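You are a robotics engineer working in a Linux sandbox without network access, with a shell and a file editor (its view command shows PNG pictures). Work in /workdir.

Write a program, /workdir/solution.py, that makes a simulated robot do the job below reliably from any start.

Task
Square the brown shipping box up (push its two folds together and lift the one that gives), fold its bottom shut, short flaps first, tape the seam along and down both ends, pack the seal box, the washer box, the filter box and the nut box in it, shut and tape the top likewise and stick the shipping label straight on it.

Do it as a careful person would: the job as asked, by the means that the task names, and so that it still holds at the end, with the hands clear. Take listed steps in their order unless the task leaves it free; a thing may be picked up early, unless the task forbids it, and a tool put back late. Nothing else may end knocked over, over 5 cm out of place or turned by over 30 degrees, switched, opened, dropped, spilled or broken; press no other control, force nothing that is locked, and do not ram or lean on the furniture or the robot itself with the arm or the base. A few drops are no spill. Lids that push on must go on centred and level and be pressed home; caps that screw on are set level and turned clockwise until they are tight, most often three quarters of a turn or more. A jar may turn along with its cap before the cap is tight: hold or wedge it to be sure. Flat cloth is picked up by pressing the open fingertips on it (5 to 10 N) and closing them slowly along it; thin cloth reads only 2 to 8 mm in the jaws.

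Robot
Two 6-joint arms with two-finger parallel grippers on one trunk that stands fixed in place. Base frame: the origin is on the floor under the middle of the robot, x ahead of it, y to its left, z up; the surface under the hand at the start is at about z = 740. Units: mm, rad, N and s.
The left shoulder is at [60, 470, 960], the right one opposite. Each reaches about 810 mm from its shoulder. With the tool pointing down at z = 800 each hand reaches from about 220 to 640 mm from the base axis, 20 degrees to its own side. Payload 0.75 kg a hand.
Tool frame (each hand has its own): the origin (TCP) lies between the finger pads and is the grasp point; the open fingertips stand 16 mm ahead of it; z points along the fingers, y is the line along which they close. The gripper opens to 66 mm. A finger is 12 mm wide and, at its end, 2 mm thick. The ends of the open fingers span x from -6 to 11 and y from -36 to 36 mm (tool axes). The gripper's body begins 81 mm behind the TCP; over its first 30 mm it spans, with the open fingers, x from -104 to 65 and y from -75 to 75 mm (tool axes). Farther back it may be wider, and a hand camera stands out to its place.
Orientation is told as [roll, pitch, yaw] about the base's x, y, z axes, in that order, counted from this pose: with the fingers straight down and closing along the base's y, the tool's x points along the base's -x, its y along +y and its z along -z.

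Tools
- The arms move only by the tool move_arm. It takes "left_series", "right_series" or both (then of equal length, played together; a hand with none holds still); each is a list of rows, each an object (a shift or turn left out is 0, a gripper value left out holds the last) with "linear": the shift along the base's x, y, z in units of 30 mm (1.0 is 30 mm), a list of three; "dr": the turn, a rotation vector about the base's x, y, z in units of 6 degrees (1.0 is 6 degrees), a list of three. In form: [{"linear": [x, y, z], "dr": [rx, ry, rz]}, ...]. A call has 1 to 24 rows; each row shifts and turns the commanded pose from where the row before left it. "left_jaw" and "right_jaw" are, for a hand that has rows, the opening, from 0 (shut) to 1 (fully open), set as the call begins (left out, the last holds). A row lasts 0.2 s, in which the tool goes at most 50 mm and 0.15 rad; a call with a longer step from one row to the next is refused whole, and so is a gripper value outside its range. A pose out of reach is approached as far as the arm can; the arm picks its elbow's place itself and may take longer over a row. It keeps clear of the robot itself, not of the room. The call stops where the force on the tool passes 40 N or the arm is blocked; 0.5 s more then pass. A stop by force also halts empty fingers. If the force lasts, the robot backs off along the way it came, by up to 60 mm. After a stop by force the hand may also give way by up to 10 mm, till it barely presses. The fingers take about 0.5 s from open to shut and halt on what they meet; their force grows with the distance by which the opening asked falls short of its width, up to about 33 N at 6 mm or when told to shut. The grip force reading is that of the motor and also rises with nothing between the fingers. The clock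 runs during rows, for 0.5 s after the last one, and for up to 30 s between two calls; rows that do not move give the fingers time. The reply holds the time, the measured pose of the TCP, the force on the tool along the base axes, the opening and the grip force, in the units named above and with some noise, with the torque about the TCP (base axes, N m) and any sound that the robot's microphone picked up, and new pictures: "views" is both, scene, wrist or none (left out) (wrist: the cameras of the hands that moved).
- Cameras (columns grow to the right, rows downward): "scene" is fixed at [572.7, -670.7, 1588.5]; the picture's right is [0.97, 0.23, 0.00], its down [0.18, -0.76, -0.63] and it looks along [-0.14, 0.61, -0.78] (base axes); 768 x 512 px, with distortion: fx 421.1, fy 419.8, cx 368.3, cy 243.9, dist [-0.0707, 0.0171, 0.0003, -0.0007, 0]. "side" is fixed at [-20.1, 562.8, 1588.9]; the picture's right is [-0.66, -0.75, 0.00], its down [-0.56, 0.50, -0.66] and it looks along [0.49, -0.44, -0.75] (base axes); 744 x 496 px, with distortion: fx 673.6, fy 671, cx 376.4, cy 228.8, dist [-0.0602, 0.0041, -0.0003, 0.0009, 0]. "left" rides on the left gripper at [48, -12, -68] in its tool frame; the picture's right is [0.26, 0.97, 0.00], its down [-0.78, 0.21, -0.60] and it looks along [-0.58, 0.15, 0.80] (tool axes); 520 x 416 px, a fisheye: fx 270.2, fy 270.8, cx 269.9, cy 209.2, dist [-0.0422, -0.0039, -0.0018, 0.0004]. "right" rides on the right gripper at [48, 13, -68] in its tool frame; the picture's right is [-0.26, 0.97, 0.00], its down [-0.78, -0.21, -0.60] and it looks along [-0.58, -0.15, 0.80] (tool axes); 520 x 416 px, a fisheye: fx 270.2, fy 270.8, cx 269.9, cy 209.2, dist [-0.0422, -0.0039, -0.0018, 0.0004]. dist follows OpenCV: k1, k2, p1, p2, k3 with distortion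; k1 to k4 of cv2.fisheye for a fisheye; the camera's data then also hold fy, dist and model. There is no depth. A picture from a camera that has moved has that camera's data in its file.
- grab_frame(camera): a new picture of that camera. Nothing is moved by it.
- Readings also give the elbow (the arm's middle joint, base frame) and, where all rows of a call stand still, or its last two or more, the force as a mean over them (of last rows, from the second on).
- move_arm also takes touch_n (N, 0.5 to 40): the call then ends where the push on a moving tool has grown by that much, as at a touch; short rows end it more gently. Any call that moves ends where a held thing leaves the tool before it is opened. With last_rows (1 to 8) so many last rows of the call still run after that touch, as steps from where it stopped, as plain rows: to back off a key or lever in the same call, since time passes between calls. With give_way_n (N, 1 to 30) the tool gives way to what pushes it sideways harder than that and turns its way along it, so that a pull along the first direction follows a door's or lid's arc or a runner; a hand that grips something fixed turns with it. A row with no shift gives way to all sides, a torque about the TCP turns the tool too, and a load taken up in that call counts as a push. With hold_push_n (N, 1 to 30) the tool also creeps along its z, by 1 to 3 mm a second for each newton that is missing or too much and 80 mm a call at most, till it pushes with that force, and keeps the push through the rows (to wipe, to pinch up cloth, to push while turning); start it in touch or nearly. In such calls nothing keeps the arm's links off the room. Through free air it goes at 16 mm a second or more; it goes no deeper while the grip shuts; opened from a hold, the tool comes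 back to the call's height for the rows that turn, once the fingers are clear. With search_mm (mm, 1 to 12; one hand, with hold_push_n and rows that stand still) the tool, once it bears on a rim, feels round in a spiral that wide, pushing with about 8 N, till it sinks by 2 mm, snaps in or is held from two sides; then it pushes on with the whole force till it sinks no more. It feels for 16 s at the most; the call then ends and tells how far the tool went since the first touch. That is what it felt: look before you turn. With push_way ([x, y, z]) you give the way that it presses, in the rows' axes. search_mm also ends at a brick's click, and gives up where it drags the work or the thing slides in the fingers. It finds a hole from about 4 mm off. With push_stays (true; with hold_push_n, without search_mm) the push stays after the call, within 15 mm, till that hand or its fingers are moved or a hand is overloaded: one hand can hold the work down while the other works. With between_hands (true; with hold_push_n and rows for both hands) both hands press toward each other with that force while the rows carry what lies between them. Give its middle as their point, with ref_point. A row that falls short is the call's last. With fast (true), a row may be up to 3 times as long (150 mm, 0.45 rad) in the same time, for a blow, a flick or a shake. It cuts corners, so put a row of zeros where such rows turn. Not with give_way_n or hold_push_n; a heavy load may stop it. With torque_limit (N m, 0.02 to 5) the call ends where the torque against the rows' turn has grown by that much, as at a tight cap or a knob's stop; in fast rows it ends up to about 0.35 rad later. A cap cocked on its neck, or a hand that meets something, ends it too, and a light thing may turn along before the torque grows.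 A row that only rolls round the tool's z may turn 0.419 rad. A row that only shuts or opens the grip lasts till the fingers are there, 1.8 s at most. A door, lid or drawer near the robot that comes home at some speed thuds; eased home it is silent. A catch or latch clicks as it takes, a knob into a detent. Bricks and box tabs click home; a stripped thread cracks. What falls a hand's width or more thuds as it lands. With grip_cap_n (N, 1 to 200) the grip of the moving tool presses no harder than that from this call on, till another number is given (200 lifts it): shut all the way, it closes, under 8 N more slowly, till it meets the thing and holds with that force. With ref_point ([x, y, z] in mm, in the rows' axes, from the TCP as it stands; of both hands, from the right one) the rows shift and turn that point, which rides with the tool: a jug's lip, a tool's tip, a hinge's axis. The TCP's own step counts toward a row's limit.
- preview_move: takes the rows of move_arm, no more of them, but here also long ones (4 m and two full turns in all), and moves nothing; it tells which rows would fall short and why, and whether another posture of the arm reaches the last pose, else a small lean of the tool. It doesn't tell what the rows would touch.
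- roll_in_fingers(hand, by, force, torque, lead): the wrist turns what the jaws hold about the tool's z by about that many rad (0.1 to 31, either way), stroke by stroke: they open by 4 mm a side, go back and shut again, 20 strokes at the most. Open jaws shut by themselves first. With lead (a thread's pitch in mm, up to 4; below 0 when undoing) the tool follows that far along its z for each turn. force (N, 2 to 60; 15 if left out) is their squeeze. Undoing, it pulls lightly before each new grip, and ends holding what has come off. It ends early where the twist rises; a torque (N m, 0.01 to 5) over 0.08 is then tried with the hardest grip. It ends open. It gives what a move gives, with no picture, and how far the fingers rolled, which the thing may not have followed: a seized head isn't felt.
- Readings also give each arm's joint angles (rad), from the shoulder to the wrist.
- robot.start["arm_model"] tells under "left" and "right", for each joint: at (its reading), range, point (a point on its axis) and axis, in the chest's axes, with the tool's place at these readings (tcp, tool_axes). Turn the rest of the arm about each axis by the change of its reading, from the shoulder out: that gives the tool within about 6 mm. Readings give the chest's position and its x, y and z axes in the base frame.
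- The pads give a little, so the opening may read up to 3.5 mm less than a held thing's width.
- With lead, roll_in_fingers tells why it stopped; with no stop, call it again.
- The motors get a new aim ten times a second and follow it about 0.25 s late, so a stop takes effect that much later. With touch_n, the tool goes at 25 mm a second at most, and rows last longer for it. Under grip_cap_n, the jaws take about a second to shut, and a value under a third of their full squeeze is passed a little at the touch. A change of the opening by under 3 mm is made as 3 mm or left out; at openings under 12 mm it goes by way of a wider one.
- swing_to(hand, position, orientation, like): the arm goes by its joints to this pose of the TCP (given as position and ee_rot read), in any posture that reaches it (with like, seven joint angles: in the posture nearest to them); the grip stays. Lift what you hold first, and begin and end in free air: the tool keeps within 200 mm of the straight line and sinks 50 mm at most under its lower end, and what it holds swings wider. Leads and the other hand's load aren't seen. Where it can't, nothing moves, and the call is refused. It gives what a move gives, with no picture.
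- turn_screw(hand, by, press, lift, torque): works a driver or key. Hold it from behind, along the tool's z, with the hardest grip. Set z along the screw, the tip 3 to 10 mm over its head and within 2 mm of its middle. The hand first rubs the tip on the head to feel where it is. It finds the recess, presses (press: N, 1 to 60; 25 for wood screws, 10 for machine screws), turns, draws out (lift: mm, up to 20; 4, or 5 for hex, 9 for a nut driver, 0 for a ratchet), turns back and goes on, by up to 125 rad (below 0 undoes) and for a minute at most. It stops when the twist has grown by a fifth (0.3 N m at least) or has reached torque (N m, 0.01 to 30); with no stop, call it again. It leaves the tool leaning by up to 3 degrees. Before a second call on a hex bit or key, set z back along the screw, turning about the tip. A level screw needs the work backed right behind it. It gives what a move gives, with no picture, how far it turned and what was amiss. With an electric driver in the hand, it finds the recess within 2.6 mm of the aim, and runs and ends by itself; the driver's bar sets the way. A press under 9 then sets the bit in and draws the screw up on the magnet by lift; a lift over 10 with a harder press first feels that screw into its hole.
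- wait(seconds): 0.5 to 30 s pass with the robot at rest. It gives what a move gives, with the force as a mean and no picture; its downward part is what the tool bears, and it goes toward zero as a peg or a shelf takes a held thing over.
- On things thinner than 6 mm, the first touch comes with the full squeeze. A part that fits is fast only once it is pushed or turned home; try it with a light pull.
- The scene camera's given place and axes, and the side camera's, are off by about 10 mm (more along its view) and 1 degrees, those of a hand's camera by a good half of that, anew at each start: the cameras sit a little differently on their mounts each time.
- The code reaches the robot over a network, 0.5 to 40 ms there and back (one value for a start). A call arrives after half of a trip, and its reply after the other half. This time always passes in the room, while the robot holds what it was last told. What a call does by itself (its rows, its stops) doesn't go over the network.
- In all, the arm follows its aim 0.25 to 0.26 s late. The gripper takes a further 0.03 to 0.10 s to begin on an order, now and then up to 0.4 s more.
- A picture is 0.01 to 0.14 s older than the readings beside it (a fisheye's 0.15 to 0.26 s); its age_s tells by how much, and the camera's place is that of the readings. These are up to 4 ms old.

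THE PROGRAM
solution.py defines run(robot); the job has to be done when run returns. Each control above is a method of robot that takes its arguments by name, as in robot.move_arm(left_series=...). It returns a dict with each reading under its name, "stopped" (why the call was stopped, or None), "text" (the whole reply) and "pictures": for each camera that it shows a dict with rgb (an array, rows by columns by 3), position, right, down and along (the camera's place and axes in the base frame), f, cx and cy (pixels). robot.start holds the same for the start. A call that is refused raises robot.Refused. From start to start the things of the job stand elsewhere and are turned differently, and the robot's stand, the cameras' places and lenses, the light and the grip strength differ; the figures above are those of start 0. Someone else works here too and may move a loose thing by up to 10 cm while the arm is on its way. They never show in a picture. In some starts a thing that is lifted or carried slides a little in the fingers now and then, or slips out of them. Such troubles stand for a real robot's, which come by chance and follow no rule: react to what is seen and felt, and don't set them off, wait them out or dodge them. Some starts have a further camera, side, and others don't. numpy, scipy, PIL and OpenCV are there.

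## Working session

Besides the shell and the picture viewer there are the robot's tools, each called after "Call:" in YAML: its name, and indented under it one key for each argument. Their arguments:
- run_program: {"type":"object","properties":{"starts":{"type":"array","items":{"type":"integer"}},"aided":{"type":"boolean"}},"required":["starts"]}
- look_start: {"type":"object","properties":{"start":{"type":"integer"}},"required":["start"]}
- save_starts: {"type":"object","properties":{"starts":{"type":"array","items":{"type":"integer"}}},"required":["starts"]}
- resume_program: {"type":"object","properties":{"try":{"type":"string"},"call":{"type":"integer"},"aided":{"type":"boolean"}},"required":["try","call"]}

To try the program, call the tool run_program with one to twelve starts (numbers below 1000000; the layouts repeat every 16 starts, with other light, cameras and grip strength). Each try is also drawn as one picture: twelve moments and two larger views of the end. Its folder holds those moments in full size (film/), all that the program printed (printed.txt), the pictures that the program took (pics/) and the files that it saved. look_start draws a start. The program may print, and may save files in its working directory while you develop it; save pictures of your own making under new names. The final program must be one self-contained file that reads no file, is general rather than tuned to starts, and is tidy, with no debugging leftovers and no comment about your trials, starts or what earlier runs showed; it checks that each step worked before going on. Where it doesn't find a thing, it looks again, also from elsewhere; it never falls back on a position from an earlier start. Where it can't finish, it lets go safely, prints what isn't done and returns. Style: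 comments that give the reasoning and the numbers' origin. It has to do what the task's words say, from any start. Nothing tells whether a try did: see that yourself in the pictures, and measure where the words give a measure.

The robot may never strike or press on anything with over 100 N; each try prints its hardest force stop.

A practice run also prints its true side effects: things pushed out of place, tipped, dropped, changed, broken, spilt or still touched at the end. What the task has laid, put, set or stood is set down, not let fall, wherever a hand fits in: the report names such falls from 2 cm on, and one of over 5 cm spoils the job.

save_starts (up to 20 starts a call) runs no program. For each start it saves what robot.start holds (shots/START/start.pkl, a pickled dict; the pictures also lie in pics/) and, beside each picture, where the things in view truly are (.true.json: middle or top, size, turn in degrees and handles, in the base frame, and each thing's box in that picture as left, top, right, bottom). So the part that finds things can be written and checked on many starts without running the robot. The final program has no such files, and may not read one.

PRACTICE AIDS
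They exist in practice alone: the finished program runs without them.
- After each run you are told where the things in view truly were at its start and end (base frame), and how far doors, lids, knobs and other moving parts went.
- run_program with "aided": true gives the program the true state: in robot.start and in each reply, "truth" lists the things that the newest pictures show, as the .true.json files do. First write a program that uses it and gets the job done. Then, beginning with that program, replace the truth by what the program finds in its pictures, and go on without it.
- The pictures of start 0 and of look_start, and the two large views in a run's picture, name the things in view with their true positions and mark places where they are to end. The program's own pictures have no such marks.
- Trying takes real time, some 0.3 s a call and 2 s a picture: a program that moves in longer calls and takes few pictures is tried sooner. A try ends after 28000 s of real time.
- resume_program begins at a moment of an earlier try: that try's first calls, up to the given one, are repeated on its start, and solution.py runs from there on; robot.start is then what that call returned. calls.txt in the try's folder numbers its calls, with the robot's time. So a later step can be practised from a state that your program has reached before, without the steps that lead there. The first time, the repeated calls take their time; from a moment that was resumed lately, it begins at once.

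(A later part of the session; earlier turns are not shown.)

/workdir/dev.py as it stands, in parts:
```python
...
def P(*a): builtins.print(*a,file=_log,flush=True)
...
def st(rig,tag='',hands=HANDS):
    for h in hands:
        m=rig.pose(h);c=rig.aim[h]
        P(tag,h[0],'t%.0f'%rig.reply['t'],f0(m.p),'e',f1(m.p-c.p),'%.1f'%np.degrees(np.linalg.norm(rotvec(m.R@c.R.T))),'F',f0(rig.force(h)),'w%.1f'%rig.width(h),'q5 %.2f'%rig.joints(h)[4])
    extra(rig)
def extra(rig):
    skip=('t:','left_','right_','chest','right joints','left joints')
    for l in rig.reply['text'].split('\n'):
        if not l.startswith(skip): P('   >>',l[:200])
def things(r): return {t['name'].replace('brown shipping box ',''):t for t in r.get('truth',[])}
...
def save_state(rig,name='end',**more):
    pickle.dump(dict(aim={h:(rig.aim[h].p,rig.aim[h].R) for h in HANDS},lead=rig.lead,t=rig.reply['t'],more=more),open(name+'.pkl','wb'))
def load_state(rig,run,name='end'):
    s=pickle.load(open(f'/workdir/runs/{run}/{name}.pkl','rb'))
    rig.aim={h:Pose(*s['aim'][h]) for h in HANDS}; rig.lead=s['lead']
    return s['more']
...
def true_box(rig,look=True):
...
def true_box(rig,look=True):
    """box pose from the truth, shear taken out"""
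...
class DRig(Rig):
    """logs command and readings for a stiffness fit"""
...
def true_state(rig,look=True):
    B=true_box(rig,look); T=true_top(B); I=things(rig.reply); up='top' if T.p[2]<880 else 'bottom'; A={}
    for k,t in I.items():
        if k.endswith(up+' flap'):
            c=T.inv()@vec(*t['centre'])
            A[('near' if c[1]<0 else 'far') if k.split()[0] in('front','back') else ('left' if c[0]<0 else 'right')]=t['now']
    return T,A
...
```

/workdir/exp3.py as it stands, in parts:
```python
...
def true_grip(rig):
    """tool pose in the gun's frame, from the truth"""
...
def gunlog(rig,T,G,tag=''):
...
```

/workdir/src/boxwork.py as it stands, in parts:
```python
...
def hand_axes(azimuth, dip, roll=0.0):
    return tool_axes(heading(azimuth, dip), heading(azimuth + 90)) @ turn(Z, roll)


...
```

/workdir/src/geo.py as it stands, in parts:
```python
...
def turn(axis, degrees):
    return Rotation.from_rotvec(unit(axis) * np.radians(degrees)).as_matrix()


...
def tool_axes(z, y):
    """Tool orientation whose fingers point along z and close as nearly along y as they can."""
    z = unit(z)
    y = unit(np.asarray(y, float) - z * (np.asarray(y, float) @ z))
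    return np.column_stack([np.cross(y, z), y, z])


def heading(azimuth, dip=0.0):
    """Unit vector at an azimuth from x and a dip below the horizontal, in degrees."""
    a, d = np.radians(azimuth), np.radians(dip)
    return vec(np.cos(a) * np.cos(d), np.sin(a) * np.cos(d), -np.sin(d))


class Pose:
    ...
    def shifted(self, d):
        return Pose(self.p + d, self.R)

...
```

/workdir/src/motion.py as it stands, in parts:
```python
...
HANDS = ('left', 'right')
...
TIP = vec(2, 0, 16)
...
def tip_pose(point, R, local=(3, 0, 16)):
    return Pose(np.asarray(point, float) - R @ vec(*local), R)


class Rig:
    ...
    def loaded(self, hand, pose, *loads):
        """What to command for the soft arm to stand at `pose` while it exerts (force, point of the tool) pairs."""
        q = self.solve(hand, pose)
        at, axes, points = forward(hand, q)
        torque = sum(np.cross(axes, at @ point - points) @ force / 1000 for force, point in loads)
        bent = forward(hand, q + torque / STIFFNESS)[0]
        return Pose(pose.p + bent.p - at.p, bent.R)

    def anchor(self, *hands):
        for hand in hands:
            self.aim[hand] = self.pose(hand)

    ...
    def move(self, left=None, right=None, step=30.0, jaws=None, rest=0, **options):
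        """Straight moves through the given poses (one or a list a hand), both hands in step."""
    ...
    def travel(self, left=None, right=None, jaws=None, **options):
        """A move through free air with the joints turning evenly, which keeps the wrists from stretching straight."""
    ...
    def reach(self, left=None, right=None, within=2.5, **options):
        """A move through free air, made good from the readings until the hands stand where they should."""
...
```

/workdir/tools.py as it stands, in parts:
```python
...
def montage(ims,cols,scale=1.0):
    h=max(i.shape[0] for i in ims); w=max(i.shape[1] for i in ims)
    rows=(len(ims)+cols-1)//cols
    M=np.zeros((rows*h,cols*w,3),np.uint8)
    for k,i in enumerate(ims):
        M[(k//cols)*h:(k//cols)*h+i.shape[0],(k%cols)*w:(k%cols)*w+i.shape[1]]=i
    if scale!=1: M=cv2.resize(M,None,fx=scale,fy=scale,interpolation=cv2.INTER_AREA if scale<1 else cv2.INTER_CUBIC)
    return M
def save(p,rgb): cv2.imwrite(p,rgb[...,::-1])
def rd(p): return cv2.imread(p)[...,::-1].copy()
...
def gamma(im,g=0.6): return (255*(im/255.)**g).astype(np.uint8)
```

```bash
cd /workdir; cat > src/taping.py <<'E'
from closing import *

# The gun's axes: origin in the roller's middle, x away from the handle, y towards the roll, z along the axles.
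GUN_GRIP = Pose([-190, 33, -3], tool_axes(heading(0, 52), -Y))


def gun_at(x, z, tilt, y=0.0):
    """The gun in the top's axes with its roller across the seam; at tilt 0 the handle stands straight up."""
    forward = heading(0, 90 - tilt)
    return Pose([x, y, z], np.column_stack([forward, np.cross(-Y, forward), -Y]))


def straddle(z, x=-82.0):
    """Open fingertips on both long flaps, astride the seam at the left end."""
    return tip_pose(vec(x, 0, z + 2.7), hand_axes(0, 63), TIP)


def side_hold(z):
    """Shut fingertips on the far flap, clear of the tape's track."""
    return tip_pose(vec(-75, 60, z), hand_axes(-60, 48, -90), TIP)


def hold_flaps(rig, top):
    rig.travel(left=top @ straddle(95), jaws={'left': 66})
    rig.reach(left=top @ straddle(58))
    for z, force in ((25, 6), (0, 12)):
        rig.move(left=rig.loaded('left', top @ straddle(z), (-force * Z, TIP)), step=6)


def take_gun(rig, gun):
    grip = gun @ GUN_GRIP
    rig.reach(right=grip.shifted(40 * Z), jaws={'right': 55})
    rig.reach(right=grip, step=10)
    rig.move(jaws={'right': 0}, rest=4, grip_cap_n=200)
    rig.move(right=grip.shifted(50 * Z), step=12)


def roll(rig, top, grip, points, step=6):
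    for p in points:
        rig.move(right=top @ gun_at(*p) @ grip, step=step)
        rig.gunlog(top, grip)


def lay_tape(rig, top, grip):
    T = top['right']
    rig.reach(right=T @ gun_at(148, -57, 0) @ grip)
    roll(rig, T, grip, [(110, -57, 0), (78, -57, 0), (78, -35, 0, -3), (90, -15, 0, -4), (100, 8, 0, -4), (98, 14, 5, -4),
                        (85, -6, 10, -6), (40, -6, 15, -8), (-10, -6, 20, -8)])
    L = top['left']
    rig.move(left=L @ straddle(25, -95), step=8)
    rig.anchor('left')
    rig.move(left=L @ side_hold(30), jaws={'left': 0})
    rig.reach(left=L @ side_hold(15))
    rig.move(left=rig.loaded('left', L @ side_hold(0), (-9 * Z, TIP)), step=6)
    roll(rig, T, grip, [(-50, -8, 25, -8), (-95, -8, 35, -8), (-125, -6, 45, -8), (-147, 2, 53, -3), (-147, -10, 53, -2),
                        (-115, -10, 53, -2), (-88, -10, 53, -2), (-88, -45, 53, -2), (-150, -48, 45, -2)])
    roll(rig, T, grip, [(-160, 30, 30), (-160, 75, 25)], step=15)
E
cat >> dev.py <<'E'
def _gunlog(self,T,G):
    import exp3; exp3.gunlog(self,T,G)
Rig.gunlog=_gunlog
E
cat > solution.py <<'E'
import sys
sys.path.insert(0,'/workdir')
from dev import *
from exp3 import true_grip
from taping import *
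def run(robot):
    rig=DRig(robot); S=load_state(rig,'057_start4','broken')
    both=lambda T:{h:T for h in HANDS}
    T,A=true_state(rig)
    hold_flaps(rig,T); T,A=true_state(rig); st(rig,'held')
    g=things(rig.reply)['red tape gun']; K=Pose(g['centre'],turn(Z,g['yaw']))@Pose([141.5,-50.5,0])
    rig.travel(right=(K@GUN_GRIP).shifted(110*Z),jaws={'right':55})
    robot.grab_frame(camera='right')
    take_gun(rig,K)
    rig.travel(right=[(K@GUN_GRIP).shifted(110*Z),T@gun_at(175,30,0)@GUN_GRIP])
    for c in ('scene','side','left','right'): robot.grab_frame(camera=c)
    rig.reply=robot.wait(seconds=0.5); G=true_grip(rig); rig.anchor('right')
    save_state(rig,'staged',T=(T.p,T.R),K=(K.p,K.R),G=(G.p,G.R))
    lay_tape(rig,both(T),G)
    rig.move(right=T@gun_at(-60,75,10,-60)@G,left=rig.aim['left'].shifted(vec(-20,40,80)),step=20); extra(rig)
    rig.travel(right=[T@gun_at(140,60,0,-100)@G,(K@GUN_GRIP).shifted(110*Z)])
    rig.reach(right=(K@GUN_GRIP).shifted(50*Z)); rig.reach(right=(K@GUN_GRIP).shifted(2*Z),step=8)
    rig.move(jaws={'right':45},rest=3); rig.move(right=rig.aim['right'].shifted(80*Z))
    T,A=true_state(rig); P(things(rig.reply).get('red tape gun')); P(things(rig.reply).get('shipping label'))
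    robot.grab_frame(camera='left')
    save_state(rig,'taped')
E
```

```text
(no output)
```

Call:
resume_program:
  try: "057_start4"
  call: 471
  aided: true

```text
start 4: the program crashed; ended at 725 s after 11 calls; force stops 0; side effects: ct carton back top is still touched; ct carton front top is still touched; picture: runs/058_start4/film.png
truly, at the start (base frame, mm): brown shipping box middle [410.0, 50.0, 742.0], turned -90.0 degrees; seal box middle [631.0, 421.0, 764.0], turned 150.0 degrees; brown shipping box inside top [365.0, 50.0, 818.0], turned -90.0 degrees; washer box middle [579.0, 336.0, 766.0], turned 145.0 degrees; filter box middle [521.0, 489.0, 763.0], turned 147.0 degrees; nut box middle [468.0, 405.0, 765.0], turned 151.0 degrees; shipping label middle [450.0, -450.0, 821.0], turned -90.0 degrees; brown shipping box back bottom flap middle [321.0, -100.0, 751.0], turned to 0.0 degrees (shut 90.0, open 0.0); brown shipping box back wall middle [410.0, -100.0, 751.0], turned to 178.0 degrees (shut 90.0, open 0.0); brown shipping box front bottom flap middle [321.0, 50.0, 742.0], turned to 0.0 degrees (shut 90.0, open 0.0); brown shipping box left bottom flap middle [325.0, 85.0, 748.0], turned to 0.0 degrees (shut 90.0, open 0.0); brown shipping box back top flap middle [499.0, -100.0, 751.0], turned to 0.0 degrees (shut 90.0, open 0.0); brown shipping box left wall middle [410.0, 85.0, 748.0], turned to 2.0 degrees (shut 90.0, open 0.0); brown shipping box front top flap middle [499.0, 50.0, 742.0], turned to 0.0 degrees (shut 90.0, open 0.0); brown shipping box left top flap middle [495.0, 85.0, 748.0], turned to 0.0 degrees (shut 90.0, open 0.0); red tape gun middle [410.0, -315.0, 775.0], turned 0.0 degrees
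truly, at the end (base frame, mm): brown shipping box middle [353.0, -95.0, 792.0], turned 150.0 degrees; seal box middle [396.0, -73.0, 764.0], turned 58.0 degrees; brown shipping box inside top [391.0, -29.0, 748.0], turned 150.0 degrees; washer box middle [410.0, 9.0, 765.0], turned 151.0 degrees; filter box middle [343.0, -35.0, 764.0], turned 61.0 degrees; nut box middle [371.0, -50.0, 800.0], turned 60.0 degrees; shipping label middle [450.0, -450.0, 821.0], turned -90.0 degrees; brown shipping box right top flap middle [328.0, 8.0, 839.0], turned to 90.0 degrees (shut 90.0, open 0.0); brown shipping box right wall middle [296.0, 27.0, 792.0], turned to 90.5 degrees (shut 90.0, open 0.0); brown shipping box back top flap middle [412.0, 4.0, 843.0], turned to 90.3 degrees (shut 90.0, open 0.0); brown shipping box front top flap middle [372.0, -62.0, 843.0], turned to 90.3 degrees (shut 90.0, open 0.0); brown shipping box right bottom flap middle [328.0, 8.0, 745.0], turned to 89.7 degrees (shut 90.0, open 0.0); brown shipping box back wall middle [431.0, 37.0, 792.0], turned to 89.5 degrees (shut 90.0, open 0.0); brown shipping box left top flap middle [456.0, -66.0, 837.0], turned to 92.4 degrees (shut 90.0, open 0.0); brown shipping box left bottom flap middle [456.0, -66.0, 745.0], turned to 89.7 degrees (shut 90.0, open 0.0); brown shipping box left wall middle [489.0, -86.0, 792.0], turned to 90.5 degrees (shut 90.0, open 0.0)
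truly, parts that move: brown shipping box back bottom flap turns from 90 (shut) to 0 (open) degrees: 0 at the start, 0 to 0 on the way, 0 at the end; brown shipping box back wall turns from 90 (shut) to 0 (open) degrees: 178 at the start, 89.5 to 178 on the way, 89.5 at the end; brown shipping box front bottom flap turns from 90 (shut) to 0 (open) degrees: 0 at the start, 0 to 0 on the way, 0 at the end; brown shipping box left bottom flap turns from 90 (shut) to 0 (open) degrees: 0 at the start, 0 to 89.8 on the way, 89.7 at the end; brown shipping box back top flap turns from 90 (shut) to 0 (open) degrees: 0 at the start, -45.7 to 90.3 on the way, 90.3 at the end; brown shipping box left wall turns from 90 (shut) to 0 (open) degrees: 2 at the start, 2 to 90.5 on the way, 90.5 at the end; brown shipping box front top flap turns from 90 (shut) to 0 (open) degrees: 0 at the start, -45.2 to 90.4 on the way, 90.3 at the end; brown shipping box left top flap turns from 90 (shut) to 0 (open) degrees: 0 at the start, 0 to 154 on the way, 92.4 at the end
Traceback (most recent call last):
  File "solution.py", line 11, in run
    g=things(rig.reply)['red tape gun']; K=Pose(g['centre'],turn(Z,g['yaw']))@Pose([141.5,-50.5,0])
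      ~~~~~~~~~~~~~~~~~^^^^^^^^^^^^^^^^
KeyError: 'red tape gun'
```

```bash
cd /workdir; ./last; ./states; ls runs/058_start4/pics | grep png; cat show.py show4.py
```

```text
== 058_start4  (482 calls)
   box [392 -29 792] az -30.3 H [0, 0, 1.0] sh 90 lb=90 rb=90 bt=51 ft=50 lt=92 rt=87
   box [392 -29 792] az -30.3 H [0, 0, 1.0] sh 90 lb=90 rb=90 bt=90 ft=90 lt=92 rt=90
held l t725 [316 19 864] e [6.0 -6.0 26.2] 3.2 F [-1 2 23] w64.8 q5 0.68
held r t725 [300 -140 912] e [2.7 -1.9 -1.5] 0.3 F [4 4 -3] w60.1 q5 0.36
058_start4 
530_side.png
531_scene.png
538_side.png
539_scene.png
import sys,glob,json
from tools import *
# usage: show.py run cam idxs(comma, negative ok) [crop x0,y0,x1,y1] [scale] [cols]
run=glob.glob('/workdir/runs/'+sys.argv[1]+'*')[0] if '_' not in sys.argv[1] else '/workdir/runs/'+sys.argv[1]
fs=sorted(glob.glob(run+'/pics/*_%s.png'%sys.argv[2]),key=lambda f:int(f.split('/')[-1].split('_')[0]))
idx=range(len(fs)) if sys.argv[3]=='all' else [int(i) for i in sys.argv[3].split(',')]
ims=[]
for i in idx:
    im=rd(fs[i])
    if len(sys.argv)>4 and sys.argv[4]!='-':
        x0,y0,x1,y1=map(int,sys.argv[4].split(',')); im=im[y0:y1,x0:x1]
    s=float(sys.argv[5]) if len(sys.argv)>5 else 1
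    if s!=1: im=cv2.resize(im,None,fx=s,fy=s,interpolation=cv2.INTER_CUBIC if s>1 else cv2.INTER_AREA)
    ims.append(label(gamma(im,0.8),fs[i].split('/')[-1][:-4]))
cols=int(sys.argv[6]) if len(sys.argv)>6 else max(1,min(len(ims),1400//ims[0].shape[1]))
save('/workdir/tmp/v.png',montage(ims,cols))
import sys,glob
from tools import *
# usage: show4.py run idxs(of all pictures) [scale] [cols]
run=glob.glob('/workdir/runs/'+sys.argv[1]+'*')[0]
fs=sorted(glob.glob(run+'/pics/*.png'),key=lambda f:int(f.split('/')[-1].split('_')[0]))
s=float(sys.argv[3]) if len(sys.argv)>3 else 1
ims=[]
for i in sys.argv[2].split(','):
    im=rd(fs[int(i)]); h=int(416*s); im=cv2.resize(im,(int(im.shape[1]*h/im.shape[0]),h),interpolation=cv2.INTER_AREA)
    c=np.zeros((h,int(624*s),3),np.uint8); c[:,:im.shape[1]]=im[:,:c.shape[1]]
    ims.append(label(gamma(c,0.8),fs[int(i)].split('/')[-1][:-4]))
save('/workdir/tmp/v.png',montage(ims,int(sys.argv[4]) if len(sys.argv)>4 else 2))
```

```bash
cd /workdir; python3 - <<'E'
s=open('solution.py').read()
s=s.replace("    g=things(rig.reply)['red tape gun']","    rig.travel(right=(Pose([551,-365,775])@GUN_GRIP).shifted(110*Z),jaws={'right':55}); robot.grab_frame(camera='right'); rig.reply=robot.wait(seconds=0.5)\n    g=things(rig.reply)['red tape gun']")
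open('solution.py','w').write(s)
E
```

```text
(no output)
```

Call:
resume_program:
  try: "057_start4"
  call: 471
  aided: true

```text
start 4: the program ran to its end; ended at 813 s after 70 calls; force stops 0; side effects: none; picture: runs/059_start4/film.png
truly, at the start (base frame, mm): brown shipping box middle [410.0, 50.0, 742.0], turned -90.0 degrees; seal box middle [631.0, 421.0, 764.0], turned 150.0 degrees; brown shipping box inside top [365.0, 50.0, 818.0], turned -90.0 degrees; washer box middle [579.0, 336.0, 766.0], turned 145.0 degrees; filter box middle [521.0, 489.0, 763.0], turned 147.0 degrees; nut box middle [468.0, 405.0, 765.0], turned 151.0 degrees; shipping label middle [450.0, -450.0, 821.0], turned -90.0 degrees; brown shipping box back bottom flap middle [321.0, -100.0, 751.0], turned to 0.0 degrees (shut 90.0, open 0.0); brown shipping box back wall middle [410.0, -100.0, 751.0], turned to 178.0 degrees (shut 90.0, open 0.0); brown shipping box front bottom flap middle [321.0, 50.0, 742.0], turned to 0.0 degrees (shut 90.0, open 0.0); brown shipping box left bottom flap middle [325.0, 85.0, 748.0], turned to 0.0 degrees (shut 90.0, open 0.0); brown shipping box back top flap middle [499.0, -100.0, 751.0], turned to 0.0 degrees (shut 90.0, open 0.0); brown shipping box left wall middle [410.0, 85.0, 748.0], turned to 2.0 degrees (shut 90.0, open 0.0); brown shipping box front top flap middle [499.0, 50.0, 742.0], turned to 0.0 degrees (shut 90.0, open 0.0); brown shipping box left top flap middle [495.0, 85.0, 748.0], turned to 0.0 degrees (shut 90.0, open 0.0); red tape gun middle [410.0, -315.0, 775.0], turned 0.0 degrees
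truly, at the end (base frame, mm): brown shipping box middle [352.0, -88.0, 792.0], turned 152.0 degrees; shipping label middle [450.0, -450.0, 821.0], turned -90.0 degrees; red tape gun middle [423.0, -304.0, 775.0], turned 4.0 degrees; brown shipping box right top flap middle [324.0, 14.0, 839.0], turned to 90.7 degrees (shut 90.0, open 0.0); tape gun board middle [415.0, -385.0, 743.0], turned -90.0 degrees; brown shipping box back top flap middle [408.0, 13.0, 843.0], turned to 90.4 degrees (shut 90.0, open 0.0); brown shipping box right wall middle [291.0, 33.0, 792.0], turned to 90.6 degrees (shut 90.0, open 0.0); brown shipping box back wall middle [426.0, 46.0, 792.0], turned to 89.4 degrees (shut 90.0, open 0.0); label feeder middle [476.0, -450.0, 783.0], turned -90.0 degrees; brown shipping box front top flap middle [370.0, -54.0, 843.0], turned to 90.3 degrees (shut 90.0, open 0.0); brown shipping box left top flap middle [454.0, -56.0, 838.0], turned to 92.4 degrees (shut 90.0, open 0.0); brown shipping box left wall middle [487.0, -74.0, 792.0], turned to 90.6 degrees (shut 90.0, open 0.0); shipping box leaflet middle [701.0, -40.0, 873.0], turned -90.0 degrees; order board middle [554.0, 410.0, 743.0], turned 58.0 degrees
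truly, parts that move: brown shipping box back bottom flap turns from 90 (shut) to 0 (open) degrees: 0 at the start, 0 to 0 on the way, 0 at the end; brown shipping box back wall turns from 90 (shut) to 0 (open) degrees: 178 at the start, 89.4 to 178 on the way, 89.4 at the end; brown shipping box front bottom flap turns from 90 (shut) to 0 (open) degrees: 0 at the start, 0 to 0 on the way, 0 at the end; brown shipping box left bottom flap turns from 90 (shut) to 0 (open) degrees: 0 at the start, 0 to 89.7 on the way, 89.7 at the end; brown shipping box back top flap turns from 90 (shut) to 0 (open) degrees: 0 at the start, 0 to 90.4 on the way, 90.4 at the end; brown shipping box left wall turns from 90 (shut) to 0 (open) degrees: 2 at the start, 2 to 90.6 on the way, 90.6 at the end; brown shipping box front top flap turns from 90 (shut) to 0 (open) degrees: 0 at the start, 0 to 90.4 on the way, 90.3 at the end; brown shipping box left top flap turns from 90 (shut) to 0 (open) degrees: 0 at the start, 0 to 92.4 on the way, 92.4 at the end
```

```bash
cd /workdir; ./last; ./states; ls runs/059_start4/pics | grep png | tr '\n' ' '
```

```text
== 059_start4  (541 calls)
   box [392 -29 792] az -30.3 H [0, 0, 1.0] sh 90 lb=90 bt=51 ft=50 lt=92 rt=87
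   box [392 -29 792] az -30.3 H [0, 0, 1.0] sh 90 lb=90 bt=90 ft=90 lt=92 rt=90
held l t725 [316 19 864] e [5.5 -6.3 26.4] 3.5 F [-2 3 22] w65.3 q5 0.67
held r t725 [300 -140 912] e [2.7 -1.9 -1.5] 0.3 F [4 4 -3] w60.1 q5 0.36
   grip p [-191.5 35.4 -3.1] delta 46.3 twist -1.3 w 21.8
 cmd [110 -0 -57] read [126 -3 -57] true [124 -2 -57] tau 1 lean 0 dl 46 tw -1 F[9 12 -6] w21.8 bt=90 ft=90
 cmd [78 -0 -57] read [114 -5 -55] true [126 -2 -57] tau 6 lean 1 dl 46 tw -4 F[12 10 -6] w22.1 bt=90 ft=90
   >> heard: rip
 cmd [78 -3 -35] read [111 -8 -35] true [127 -5 -38] tau 7 lean 1 dl 46 tw -5 F[6 1 -11] w22.3 bt=90 ft=90
   >> heard: snap, rip
 cmd [90 -4 -15] read [111 -6 -17] true [127 -2 -19] tau 7 lean 1 dl 45 tw -5 F[3 0 -10] w22.4 bt=90 ft=90
 cmd [100 -4 8] read [108 -3 9] true [117 2 7] tau 4 lean 1 dl 45 tw -3 F[-0 -3 -7] w22.1 bt=90 ft=90
 cmd [98 -4 14] read [98 0 14] true [105 6 13] tau 7 lean 2 dl 45 tw -3 F[6 14 -3] w21.7 bt=90 ft=90
 cmd [85 -6 -6] read [91 3 13] true [96 9 12] tau 13 lean 3 dl 45 tw -3 F[4 9 3] w21.7 bt=90 ft=90
   >> heard: rip
 cmd [40 -8 -6] read [47 1 12] true [51 9 12] tau 18 lean 4 dl 44 tw -3 F[2 7 1] w21.7 bt=90 ft=90
   >> heard: rip, rip
 cmd [-10 -8 -6] read [7 -3 11] true [11 4 12] tau 23 lean 3 dl 44 tw -2 F[4 3 2] w21.7 bt=90 ft=90
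   >> heard: rip
 cmd [-50 -8 -8] read [-42 1 11] true [-40 8 12] tau 28 lean 3 dl 45 tw -2 F[3 -9 1] w21.7 bt=90 ft=90
   >> heard: rip, rip
 cmd [-95 -8 -8] read [-88 -1 10] true [-88 8 12] tau 38 lean 4 dl 44 tw -2 F[4 -8 -1] w21.7 bt=90 ft=90
   >> heard: rip, rip
 cmd [-125 -8 -6] read [-121 -3 5] true [-121 7 8] tau 48 lean 4 dl 44 tw -2 F[7 -9 -4] w21.7 bt=90 ft=90
   >> heard: rip
 cmd [-147 -3 2] read [-144 2 10] true [-145 10 13] tau 55 lean 4 dl 44 tw -2 F[9 -9 -5] w21.7 bt=90 ft=90
 cmd [-147 -2 -10] read [-145 4 -2] true [-147 12 0] tau 55 lean 4 dl 44 tw -2 F[-2 2 -0] w21.7 bt=90 ft=90
 cmd [-115 -2 -10] read [-126 3 -9] true [-129 13 -9] tau 54 lean 5 dl 44 tw -1 F[-12 11 -6] w21.7 bt=90 ft=90
 cmd [-88 -2 -10] read [-114 4 -10] true [-131 20 -20] tau 47 lean 8 dl 41 tw 3 F[-14 10 -6] w22.8 bt=90 ft=90
   >> heard: rip
 cmd [-88 -2 -45] read [-112 3 -38] true [-130 21 -49] tau 47 lean 9 dl 41 tw 3 F[-8 1 0] w22.8 bt=90 ft=90
 cmd [-150 -2 -48] read [-147 3 -37] true [-163 22 -47] tau 41 lean 7 dl 41 tw 3 F[8 -10 -4] w22.8 bt=90 ft=90
 cmd [-160 -0 30] read [-159 7 33] true [-179 26 26] tau 26 lean 6 dl 41 tw 3 F[-0 1 -9] w22.8 bt=90 ft=90
 cmd [-160 -0 75] read [-159 7 75] true [-178 25 70] tau 21 lean 6 dl 41 tw 3 F[-1 -0 -9] w22.8 bt=90 ft=90
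   >> heard: snap
   box [389 -21 792] az -28.5 H [0, 0, 1.0] sh 91 bt=90 ft=90 lt=92 rt=91
{'name': 'red tape gun', 'centre': [423.0, -304.0, 775.0], 'size': [307.0, 125.0, 58.0], 'yaw': 4.0, 'tilt': 0, 'foot_top_z': [746.0, 804.0], 'handles': [[331.0, -328.0, 775.0]]}
{'name': 'shipping label', 'centre': [450.0, -450.0, 821.0], 'size': [76.0, 114.0, 0.0], 'yaw': -90.0, 'tilt': 0, 'foot_top_z': [820.0, 822.0]}
059_start4 staged@500 taped@540
531_side.png 532_scene.png 539_side.png 540_scene.png 543_right.png 546_right.png 555_scene.png 556_side.png 557_left.png 558_right.png 598_side.png 599_scene.png 601_left.png 
```

```bash
cd /workdir; ./py show4.py 059 4,6,9,10,11,12 1 2
```

```text
(no output)
```

View /workdir/tmp/v.png

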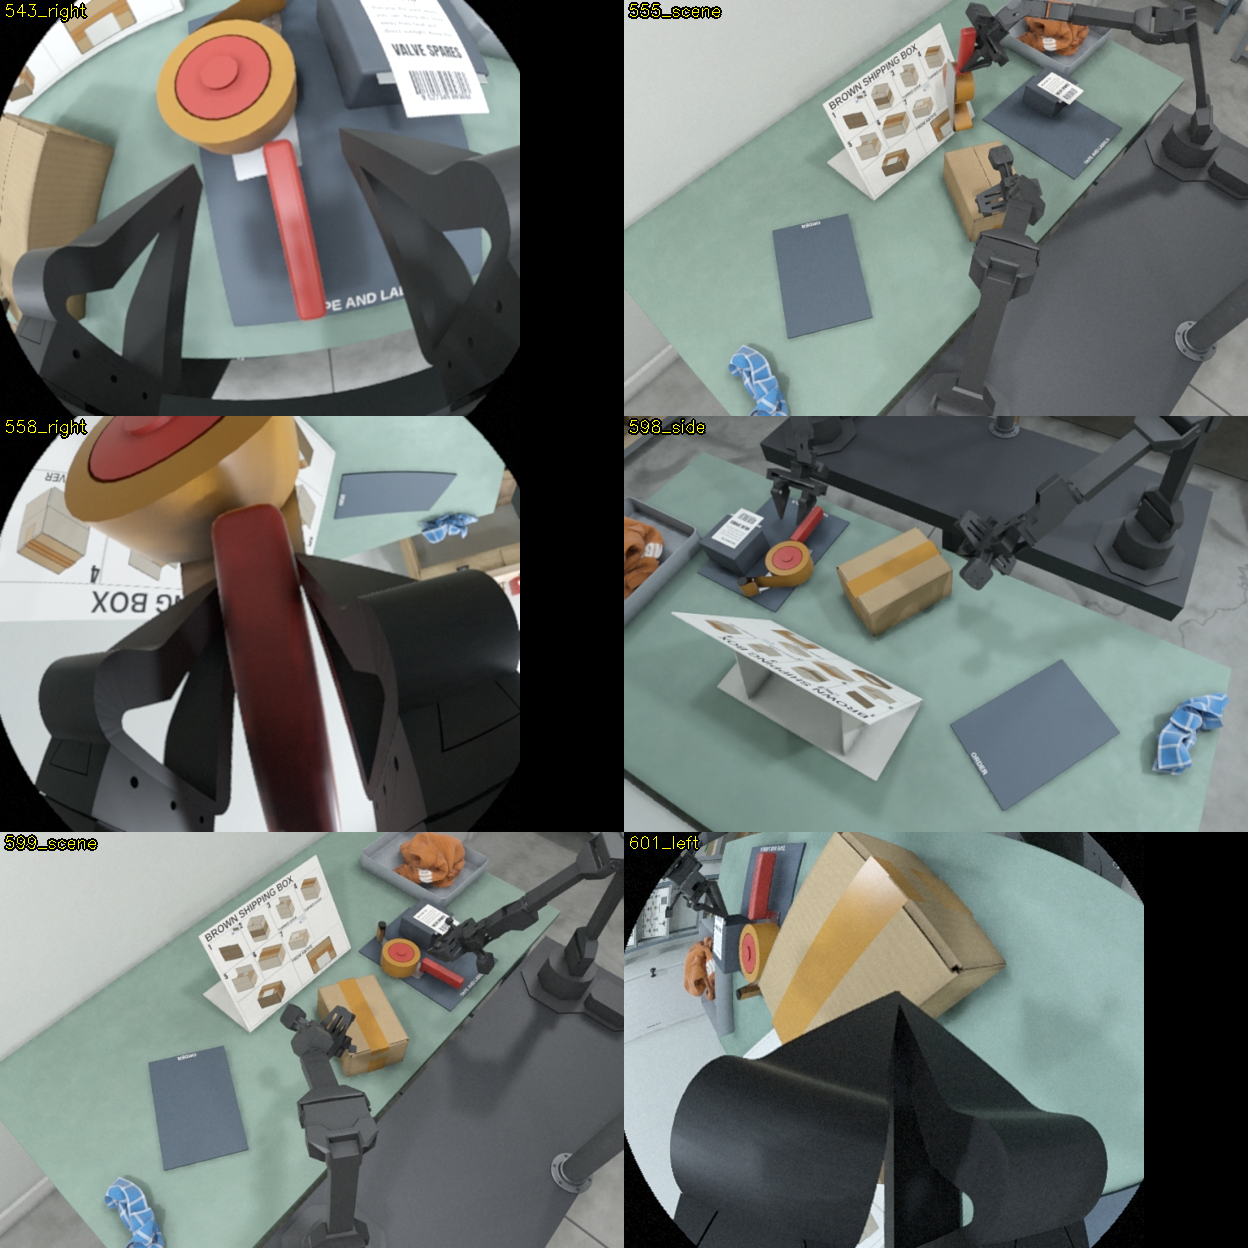

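```bash
cd /workdir; cat > tmp/a.py <<'E'
from tools import *
d='runs/059_start4/pics/'
a=rd(d+'598_side.png')[110:280,230:420]; b=rd(d+'599_scene.png')[150:320,360:550]; c=rd(d+'601_left.png')[0:170,160:350]
save('tmp/v.png',montage([cv2.resize(gamma(i,0.8),None,fx=2.6,fy=2.6,interpolation=cv2.INTER_CUBIC) for i in (a,b,c)],3))
E
./py tmp/a.py; ls runs/059_start4 runs/059_start4/film
```

```text
runs/059_start4:
calls.txt
film
film.png
log.txt
moves.pkl
pics
printed.txt
solution.py
staged.pkl
taped.pkl

runs/059_start4/film:
00_715s.png
01_716s.png
02_716s.png
03_724s.png
04_724s.png
05_745s.png
06_745s.png
07_786s.png
08_786s.png
09_812s.png
10_812s.png
11_813s.png
```

View /workdir/tmp/v.png

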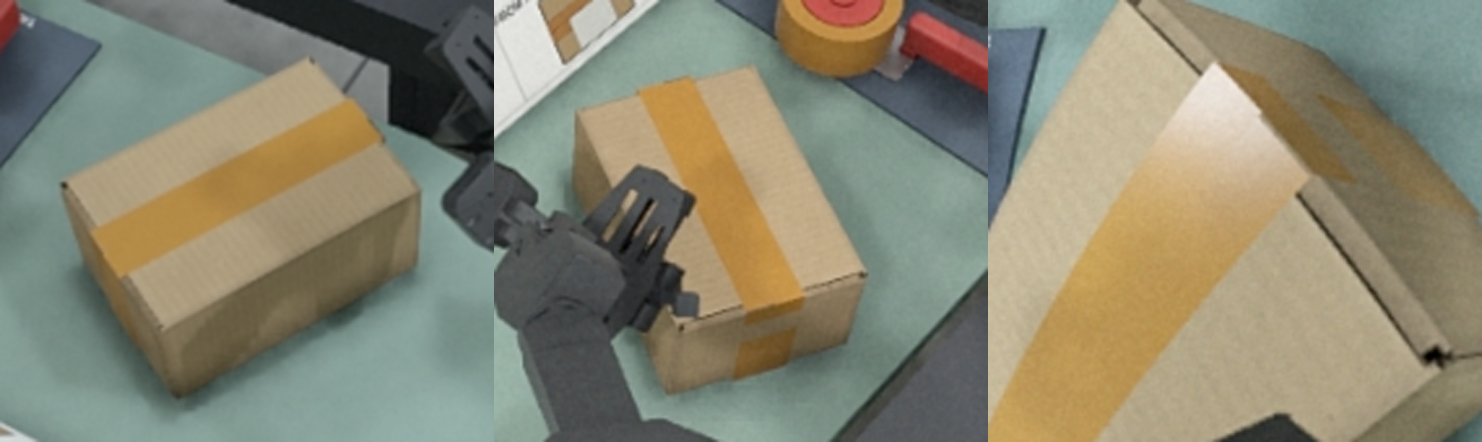

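View /workdir/runs/059_start4/film.png

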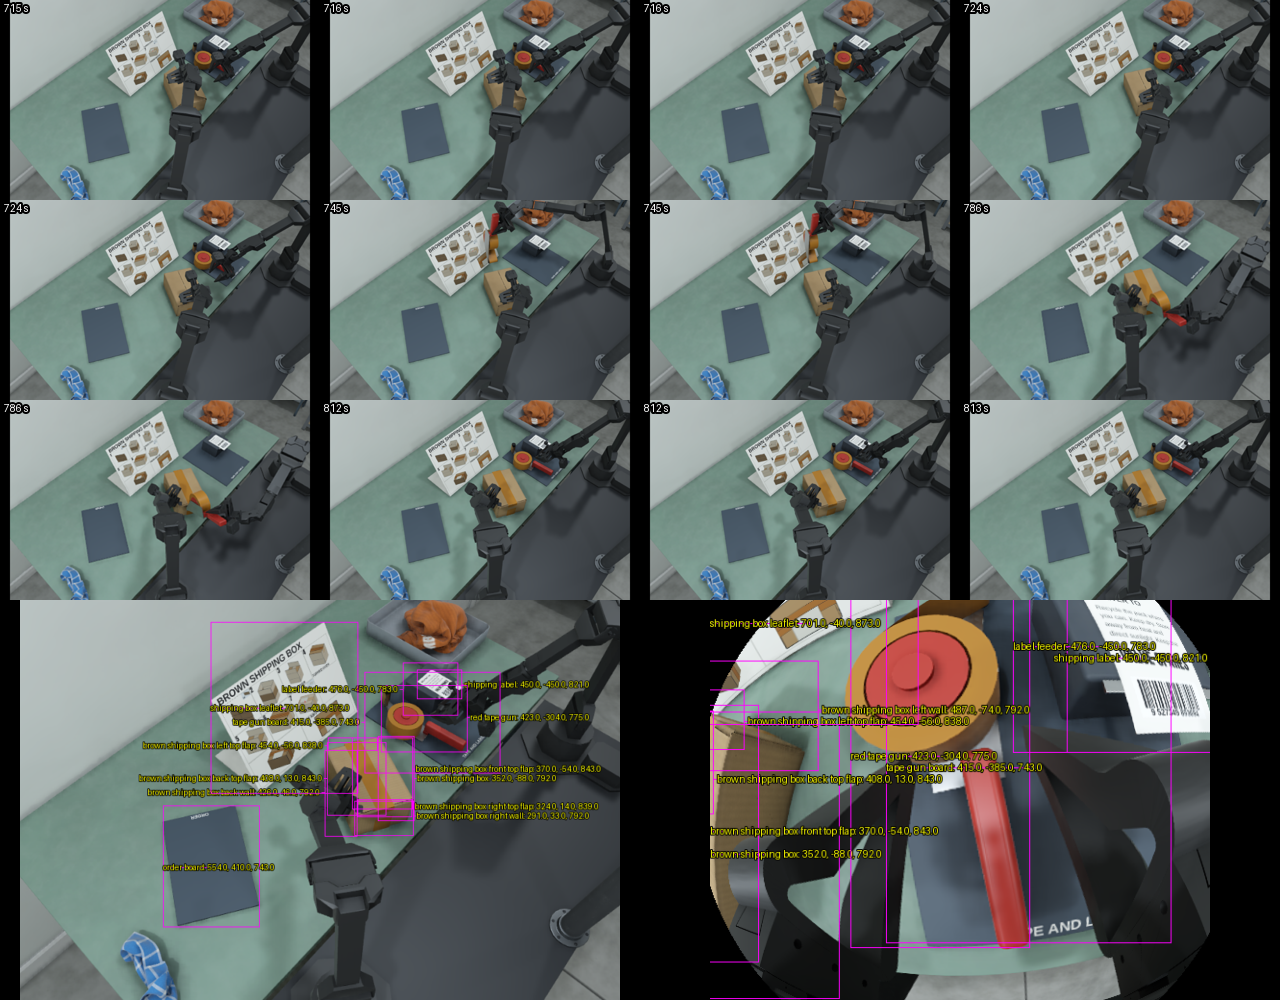

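```bash
cd /workdir; cat > solution.py <<'E'
import sys
sys.path.insert(0,'/workdir')
from dev import *
from exp3 import true_grip
from taping import *
def run(robot):
    rig=DRig(robot); S=load_state(rig,'059_start4','staged'); T=L=Pose(*S['T']); grip=Pose(*S['G'])
    robot.grab_frame(camera='side'); robot.grab_frame(camera='left')
    rig.reach(right=T @ gun_at(148, -57, 0) @ grip); extra(rig)
    def go(ps,cam=None):
        for p in ps:
            roll(rig,T,grip,[p])
            if cam: robot.grab_frame(camera=cam)
    robot.grab_frame(camera='side')
    go([(110, -57, 0), (78, -57, 0),(78,-46,0),(78, -35, 0, -3), (90, -15, 0, -4)],'side')
    go([(100, 8, 0, -4), (98, 14, 5, -4),(85, -6, 10, -8), (40, -6, 15, -10), (-10, -6, 20, -10)]); robot.grab_frame(camera='side')
    rig.move(left=L @ straddle(25, -95), step=8)
    rig.anchor('left')
    rig.move(left=L @ side_hold(30), jaws={'left': 0})
    rig.reach(left=L @ side_hold(15))
    rig.move(left=rig.loaded('left', L @ side_hold(0), (-9 * Z, TIP)), step=6); true_box(rig)
    go([(-50, -8, 25, -10), (-95, -8, 35, -10), (-125, -6, 45, -10)])
    save_state(rig,'edge',**S)
    go([(-147, 2, 53, -8), (-147, -10, 53, -8),(-115, -10, 53, -8), (-88, -10, 53, -8), (-88, -45, 53, -8),(-88,-64,53,-8), (-150, -64, 45, -8),(-160, -20, 35),(-160, 30, 30), (-160, 75, 25)],'scene')
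    true_box(rig)
E
```

```text
(no output)
```

Call:
resume_program:
  try: "059_start4"
  call: 500
  aided: true

```text
start 4: the program ran to its end; ended at 803 s after 55 calls; force stops 0; side effects: ct gun is still touched; ct carton back top is still touched; picture: runs/060_start4/film.png
truly, at the start (base frame, mm): brown shipping box middle [410.0, 50.0, 742.0], turned -90.0 degrees; seal box middle [631.0, 421.0, 764.0], turned 150.0 degrees; brown shipping box inside top [365.0, 50.0, 818.0], turned -90.0 degrees; washer box middle [579.0, 336.0, 766.0], turned 145.0 degrees; filter box middle [521.0, 489.0, 763.0], turned 147.0 degrees; nut box middle [468.0, 405.0, 765.0], turned 151.0 degrees; shipping label middle [450.0, -450.0, 821.0], turned -90.0 degrees; brown shipping box back bottom flap middle [321.0, -100.0, 751.0], turned to 0.0 degrees (shut 90.0, open 0.0); brown shipping box back wall middle [410.0, -100.0, 751.0], turned to 178.0 degrees (shut 90.0, open 0.0); brown shipping box front bottom flap middle [321.0, 50.0, 742.0], turned to 0.0 degrees (shut 90.0, open 0.0); brown shipping box left bottom flap middle [325.0, 85.0, 748.0], turned to 0.0 degrees (shut 90.0, open 0.0); brown shipping box back top flap middle [499.0, -100.0, 751.0], turned to 0.0 degrees (shut 90.0, open 0.0); brown shipping box left wall middle [410.0, 85.0, 748.0], turned to 2.0 degrees (shut 90.0, open 0.0); brown shipping box front top flap middle [499.0, 50.0, 742.0], turned to 0.0 degrees (shut 90.0, open 0.0); brown shipping box left top flap middle [495.0, 85.0, 748.0], turned to 0.0 degrees (shut 90.0, open 0.0); red tape gun middle [410.0, -315.0, 775.0], turned 0.0 degrees
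truly, at the end (base frame, mm): brown shipping box middle [352.0, -95.0, 792.0], turned 150.0 degrees; shipping label middle [450.0, -450.0, 821.0], turned -90.0 degrees; brown shipping box right top flap middle [328.0, 8.0, 839.0], turned to 90.7 degrees (shut 90.0, open 0.0); red tape gun middle [242.0, 71.0, 1065.0], turned -18.0 degrees; brown shipping box back top flap middle [412.0, 4.0, 843.0], turned to 90.4 degrees (shut 90.0, open 0.0); brown shipping box back wall middle [431.0, 37.0, 792.0], turned to 89.4 degrees (shut 90.0, open 0.0); brown shipping box right wall middle [295.0, 28.0, 792.0], turned to 90.6 degrees (shut 90.0, open 0.0); brown shipping box front top flap middle [372.0, -62.0, 843.0], turned to 90.3 degrees (shut 90.0, open 0.0); brown shipping box left top flap middle [456.0, -66.0, 838.0], turned to 92.4 degrees (shut 90.0, open 0.0); brown shipping box left wall middle [489.0, -85.0, 792.0], turned to 90.6 degrees (shut 90.0, open 0.0); shipping box leaflet middle [701.0, -40.0, 873.0], turned -90.0 degrees; order board middle [554.0, 410.0, 743.0], turned 58.0 degrees
truly, parts that move: brown shipping box back bottom flap turns from 90 (shut) to 0 (open) degrees: 0 at the start, 0 to 0 on the way, 0 at the end; brown shipping box back wall turns from 90 (shut) to 0 (open) degrees: 178 at the start, 89.4 to 178 on the way, 89.4 at the end; brown shipping box front bottom flap turns from 90 (shut) to 0 (open) degrees: 0 at the start, 0 to 0 on the way, 0 at the end; brown shipping box left bottom flap turns from 90 (shut) to 0 (open) degrees: 0 at the start, 0 to 89.7 on the way, 89.7 at the end; brown shipping box back top flap turns from 90 (shut) to 0 (open) degrees: 0 at the start, 0 to 90.4 on the way, 90.4 at the end; brown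 shipping box left wall turns from 90 (shut) to 0 (open) degrees: 2 at the start, 2 to 90.6 on the way, 90.6 at the end; brown shipping box front top flap turns from 90 (shut) to 0 (open) degrees: 0 at the start, 0 to 90.4 on the way, 90.3 at the end; brown shipping box left top flap turns from 90 (shut) to 0 (open) degrees: 0 at the start, 0 to 92.4 on the way, 92.4 at the end
```

```bash
cd /workdir; ./last; ./states; ./py show.py 060 side 0,1,2,3,4,5,6,7 190,110,330,290 2.3 4; cp tmp/v.png tmp/v1.png;  ./py show.py 060 scene 3,4,5,6,7,8,9,10 400,220,540,350 2.4 4; python3 -c "
import cv2,numpy as np
a=cv2.imread('/workdir/tmp/v1.png');b=cv2.imread('/workdir/tmp/v.png');w=min(a.shape[1],b.shape[1]);cv2.imwrite('/workdir/tmp/v.png',np.vstack([a[:,:w],b[:,:w]]))"
```

```text
== 060_start4  (555 calls)
 cmd [110 -0 -57] read [126 -3 -58] true [126 -2 -58] tau 2 lean 0 dl 46 tw -2 F[10 11 -6] w21.8 bt=90 ft=90
 cmd [78 -0 -57] read [115 -5 -55] true [125 -3 -57] tau 6 lean 1 dl 46 tw -4 F[12 11 -5] w22.1 bt=90 ft=90
   >> heard: rip
 cmd [78 -0 -46] read [113 -8 -47] true [125 -5 -49] tau 7 lean 0 dl 46 tw -4 F[6 0 -9] w22.2 bt=90 ft=90
   >> heard: snap, rip
 cmd [78 -3 -35] read [111 -10 -37] true [125 -6 -39] tau 7 lean 1 dl 46 tw -4 F[6 1 -11] w22.3 bt=90 ft=90
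   >> heard: rip
 cmd [90 -4 -15] read [111 -8 -17] true [124 -2 -19] tau 6 lean 1 dl 45 tw -4 F[3 2 -10] w22.4 bt=90 ft=90
 cmd [100 -4 8] read [107 -2 11] true [116 4 9] tau 3 lean 2 dl 45 tw -3 F[-1 -3 -8] w22.0 bt=90 ft=90
 cmd [98 -4 14] read [99 -2 14] true [103 5 12] tau 7 lean 1 dl 44 tw -2 F[7 12 -3] w21.8 bt=90 ft=90
 cmd [85 -8 -6] read [95 0 13] true [98 8 13] tau 13 lean 4 dl 44 tw -2 F[5 9 4] w21.7 bt=90 ft=90
   >> heard: rip
 cmd [40 -10 -6] read [48 -1 12] true [51 5 12] tau 18 lean 3 dl 45 tw -2 F[3 10 2] w21.7 bt=90 ft=90
   >> heard: rip, rip
 cmd [-10 -10 -6] read [8 -8 11] true [12 -2 12] tau 23 lean 3 dl 45 tw -2 F[5 2 0] w21.7 bt=90 ft=90
   >> heard: rip
   box [390 -28 792] az -30.5 H [0, 0, 1.0] sh 90 bt=90 ft=90 lt=92 rt=91
 cmd [-50 -10 -8] read [-38 -2 11] true [-37 5 12] tau 28 lean 3 dl 44 tw -2 F[4 -8 0] w21.7 bt=90 ft=90
   >> heard: rip
 cmd [-95 -10 -8] read [-85 -3 10] true [-85 4 12] tau 38 lean 3 dl 44 tw -2 F[5 -9 -1] w21.7 bt=90 ft=90
   >> heard: rip, rip
 cmd [-125 -10 -6] read [-121 -6 5] true [-124 2 6] tau 47 lean 4 dl 44 tw -2 F[7 -9 -5] w21.7 bt=90 ft=90
 cmd [-147 -8 2] read [-143 -4 10] true [-144 4 12] tau 55 lean 4 dl 44 tw -2 F[9 -10 -4] w21.7 bt=90 ft=90
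 cmd [-147 -8 -10] read [-144 -3 -2] true [-143 5 1] tau 56 lean 4 dl 44 tw -2 F[-1 1 1] w21.7 bt=90 ft=90
 cmd [-115 -8 -10] read [-126 -4 -9] true [-130 6 -10] tau 53 lean 5 dl 44 tw -1 F[-11 10 -6] w21.7 bt=90 ft=90
 cmd [-88 -8 -10] read [-114 -4 -9] true [-130 9 -19] tau 47 lean 7 dl 42 tw 2 F[-13 8 -5] w22.7 bt=90 ft=90
   >> heard: rip
 cmd [-88 -8 -45] read [-112 -3 -38] true [-130 14 -50] tau 47 lean 9 dl 41 tw 3 F[-7 -0 0] w22.8 bt=90 ft=90
   >> heard: rip
 cmd [-88 -8 -64] read [-111 -3 -56] true [-128 13 -68] tau 47 lean 9 dl 41 tw 3 F[-7 0 -1] w22.8 bt=90 ft=90
   >> heard: snap, rip
 cmd [-150 -8 -64] read [-146 -4 -52] true [-163 14 -61] tau 41 lean 7 dl 41 tw 3 F[7 -10 -4] w22.8 bt=90 ft=90
 cmd [-160 -0 -20] read [-157 4 -18] true [-172 21 -25] tau 32 lean 6 dl 41 tw 2 F[-0 0 -10] w22.8 bt=90 ft=90
 cmd [-160 -0 30] read [-157 1 30] true [-174 17 24] tau 27 lean 5 dl 42 tw 2 F[-0 0 -10] w22.8 bt=90 ft=90
   >> heard: snap
 cmd [-160 -0 75] read [-157 6 75] true [-176 22 69] tau 21 lean 5 dl 41 tw 3 F[-1 1 -10] w22.8 bt=90 ft=90
   box [392 -29 792] az -30.3 H [0, 0, 1.0] sh 91 bt=90 ft=90 lt=92 rt=91
060_start4 edge@532
```

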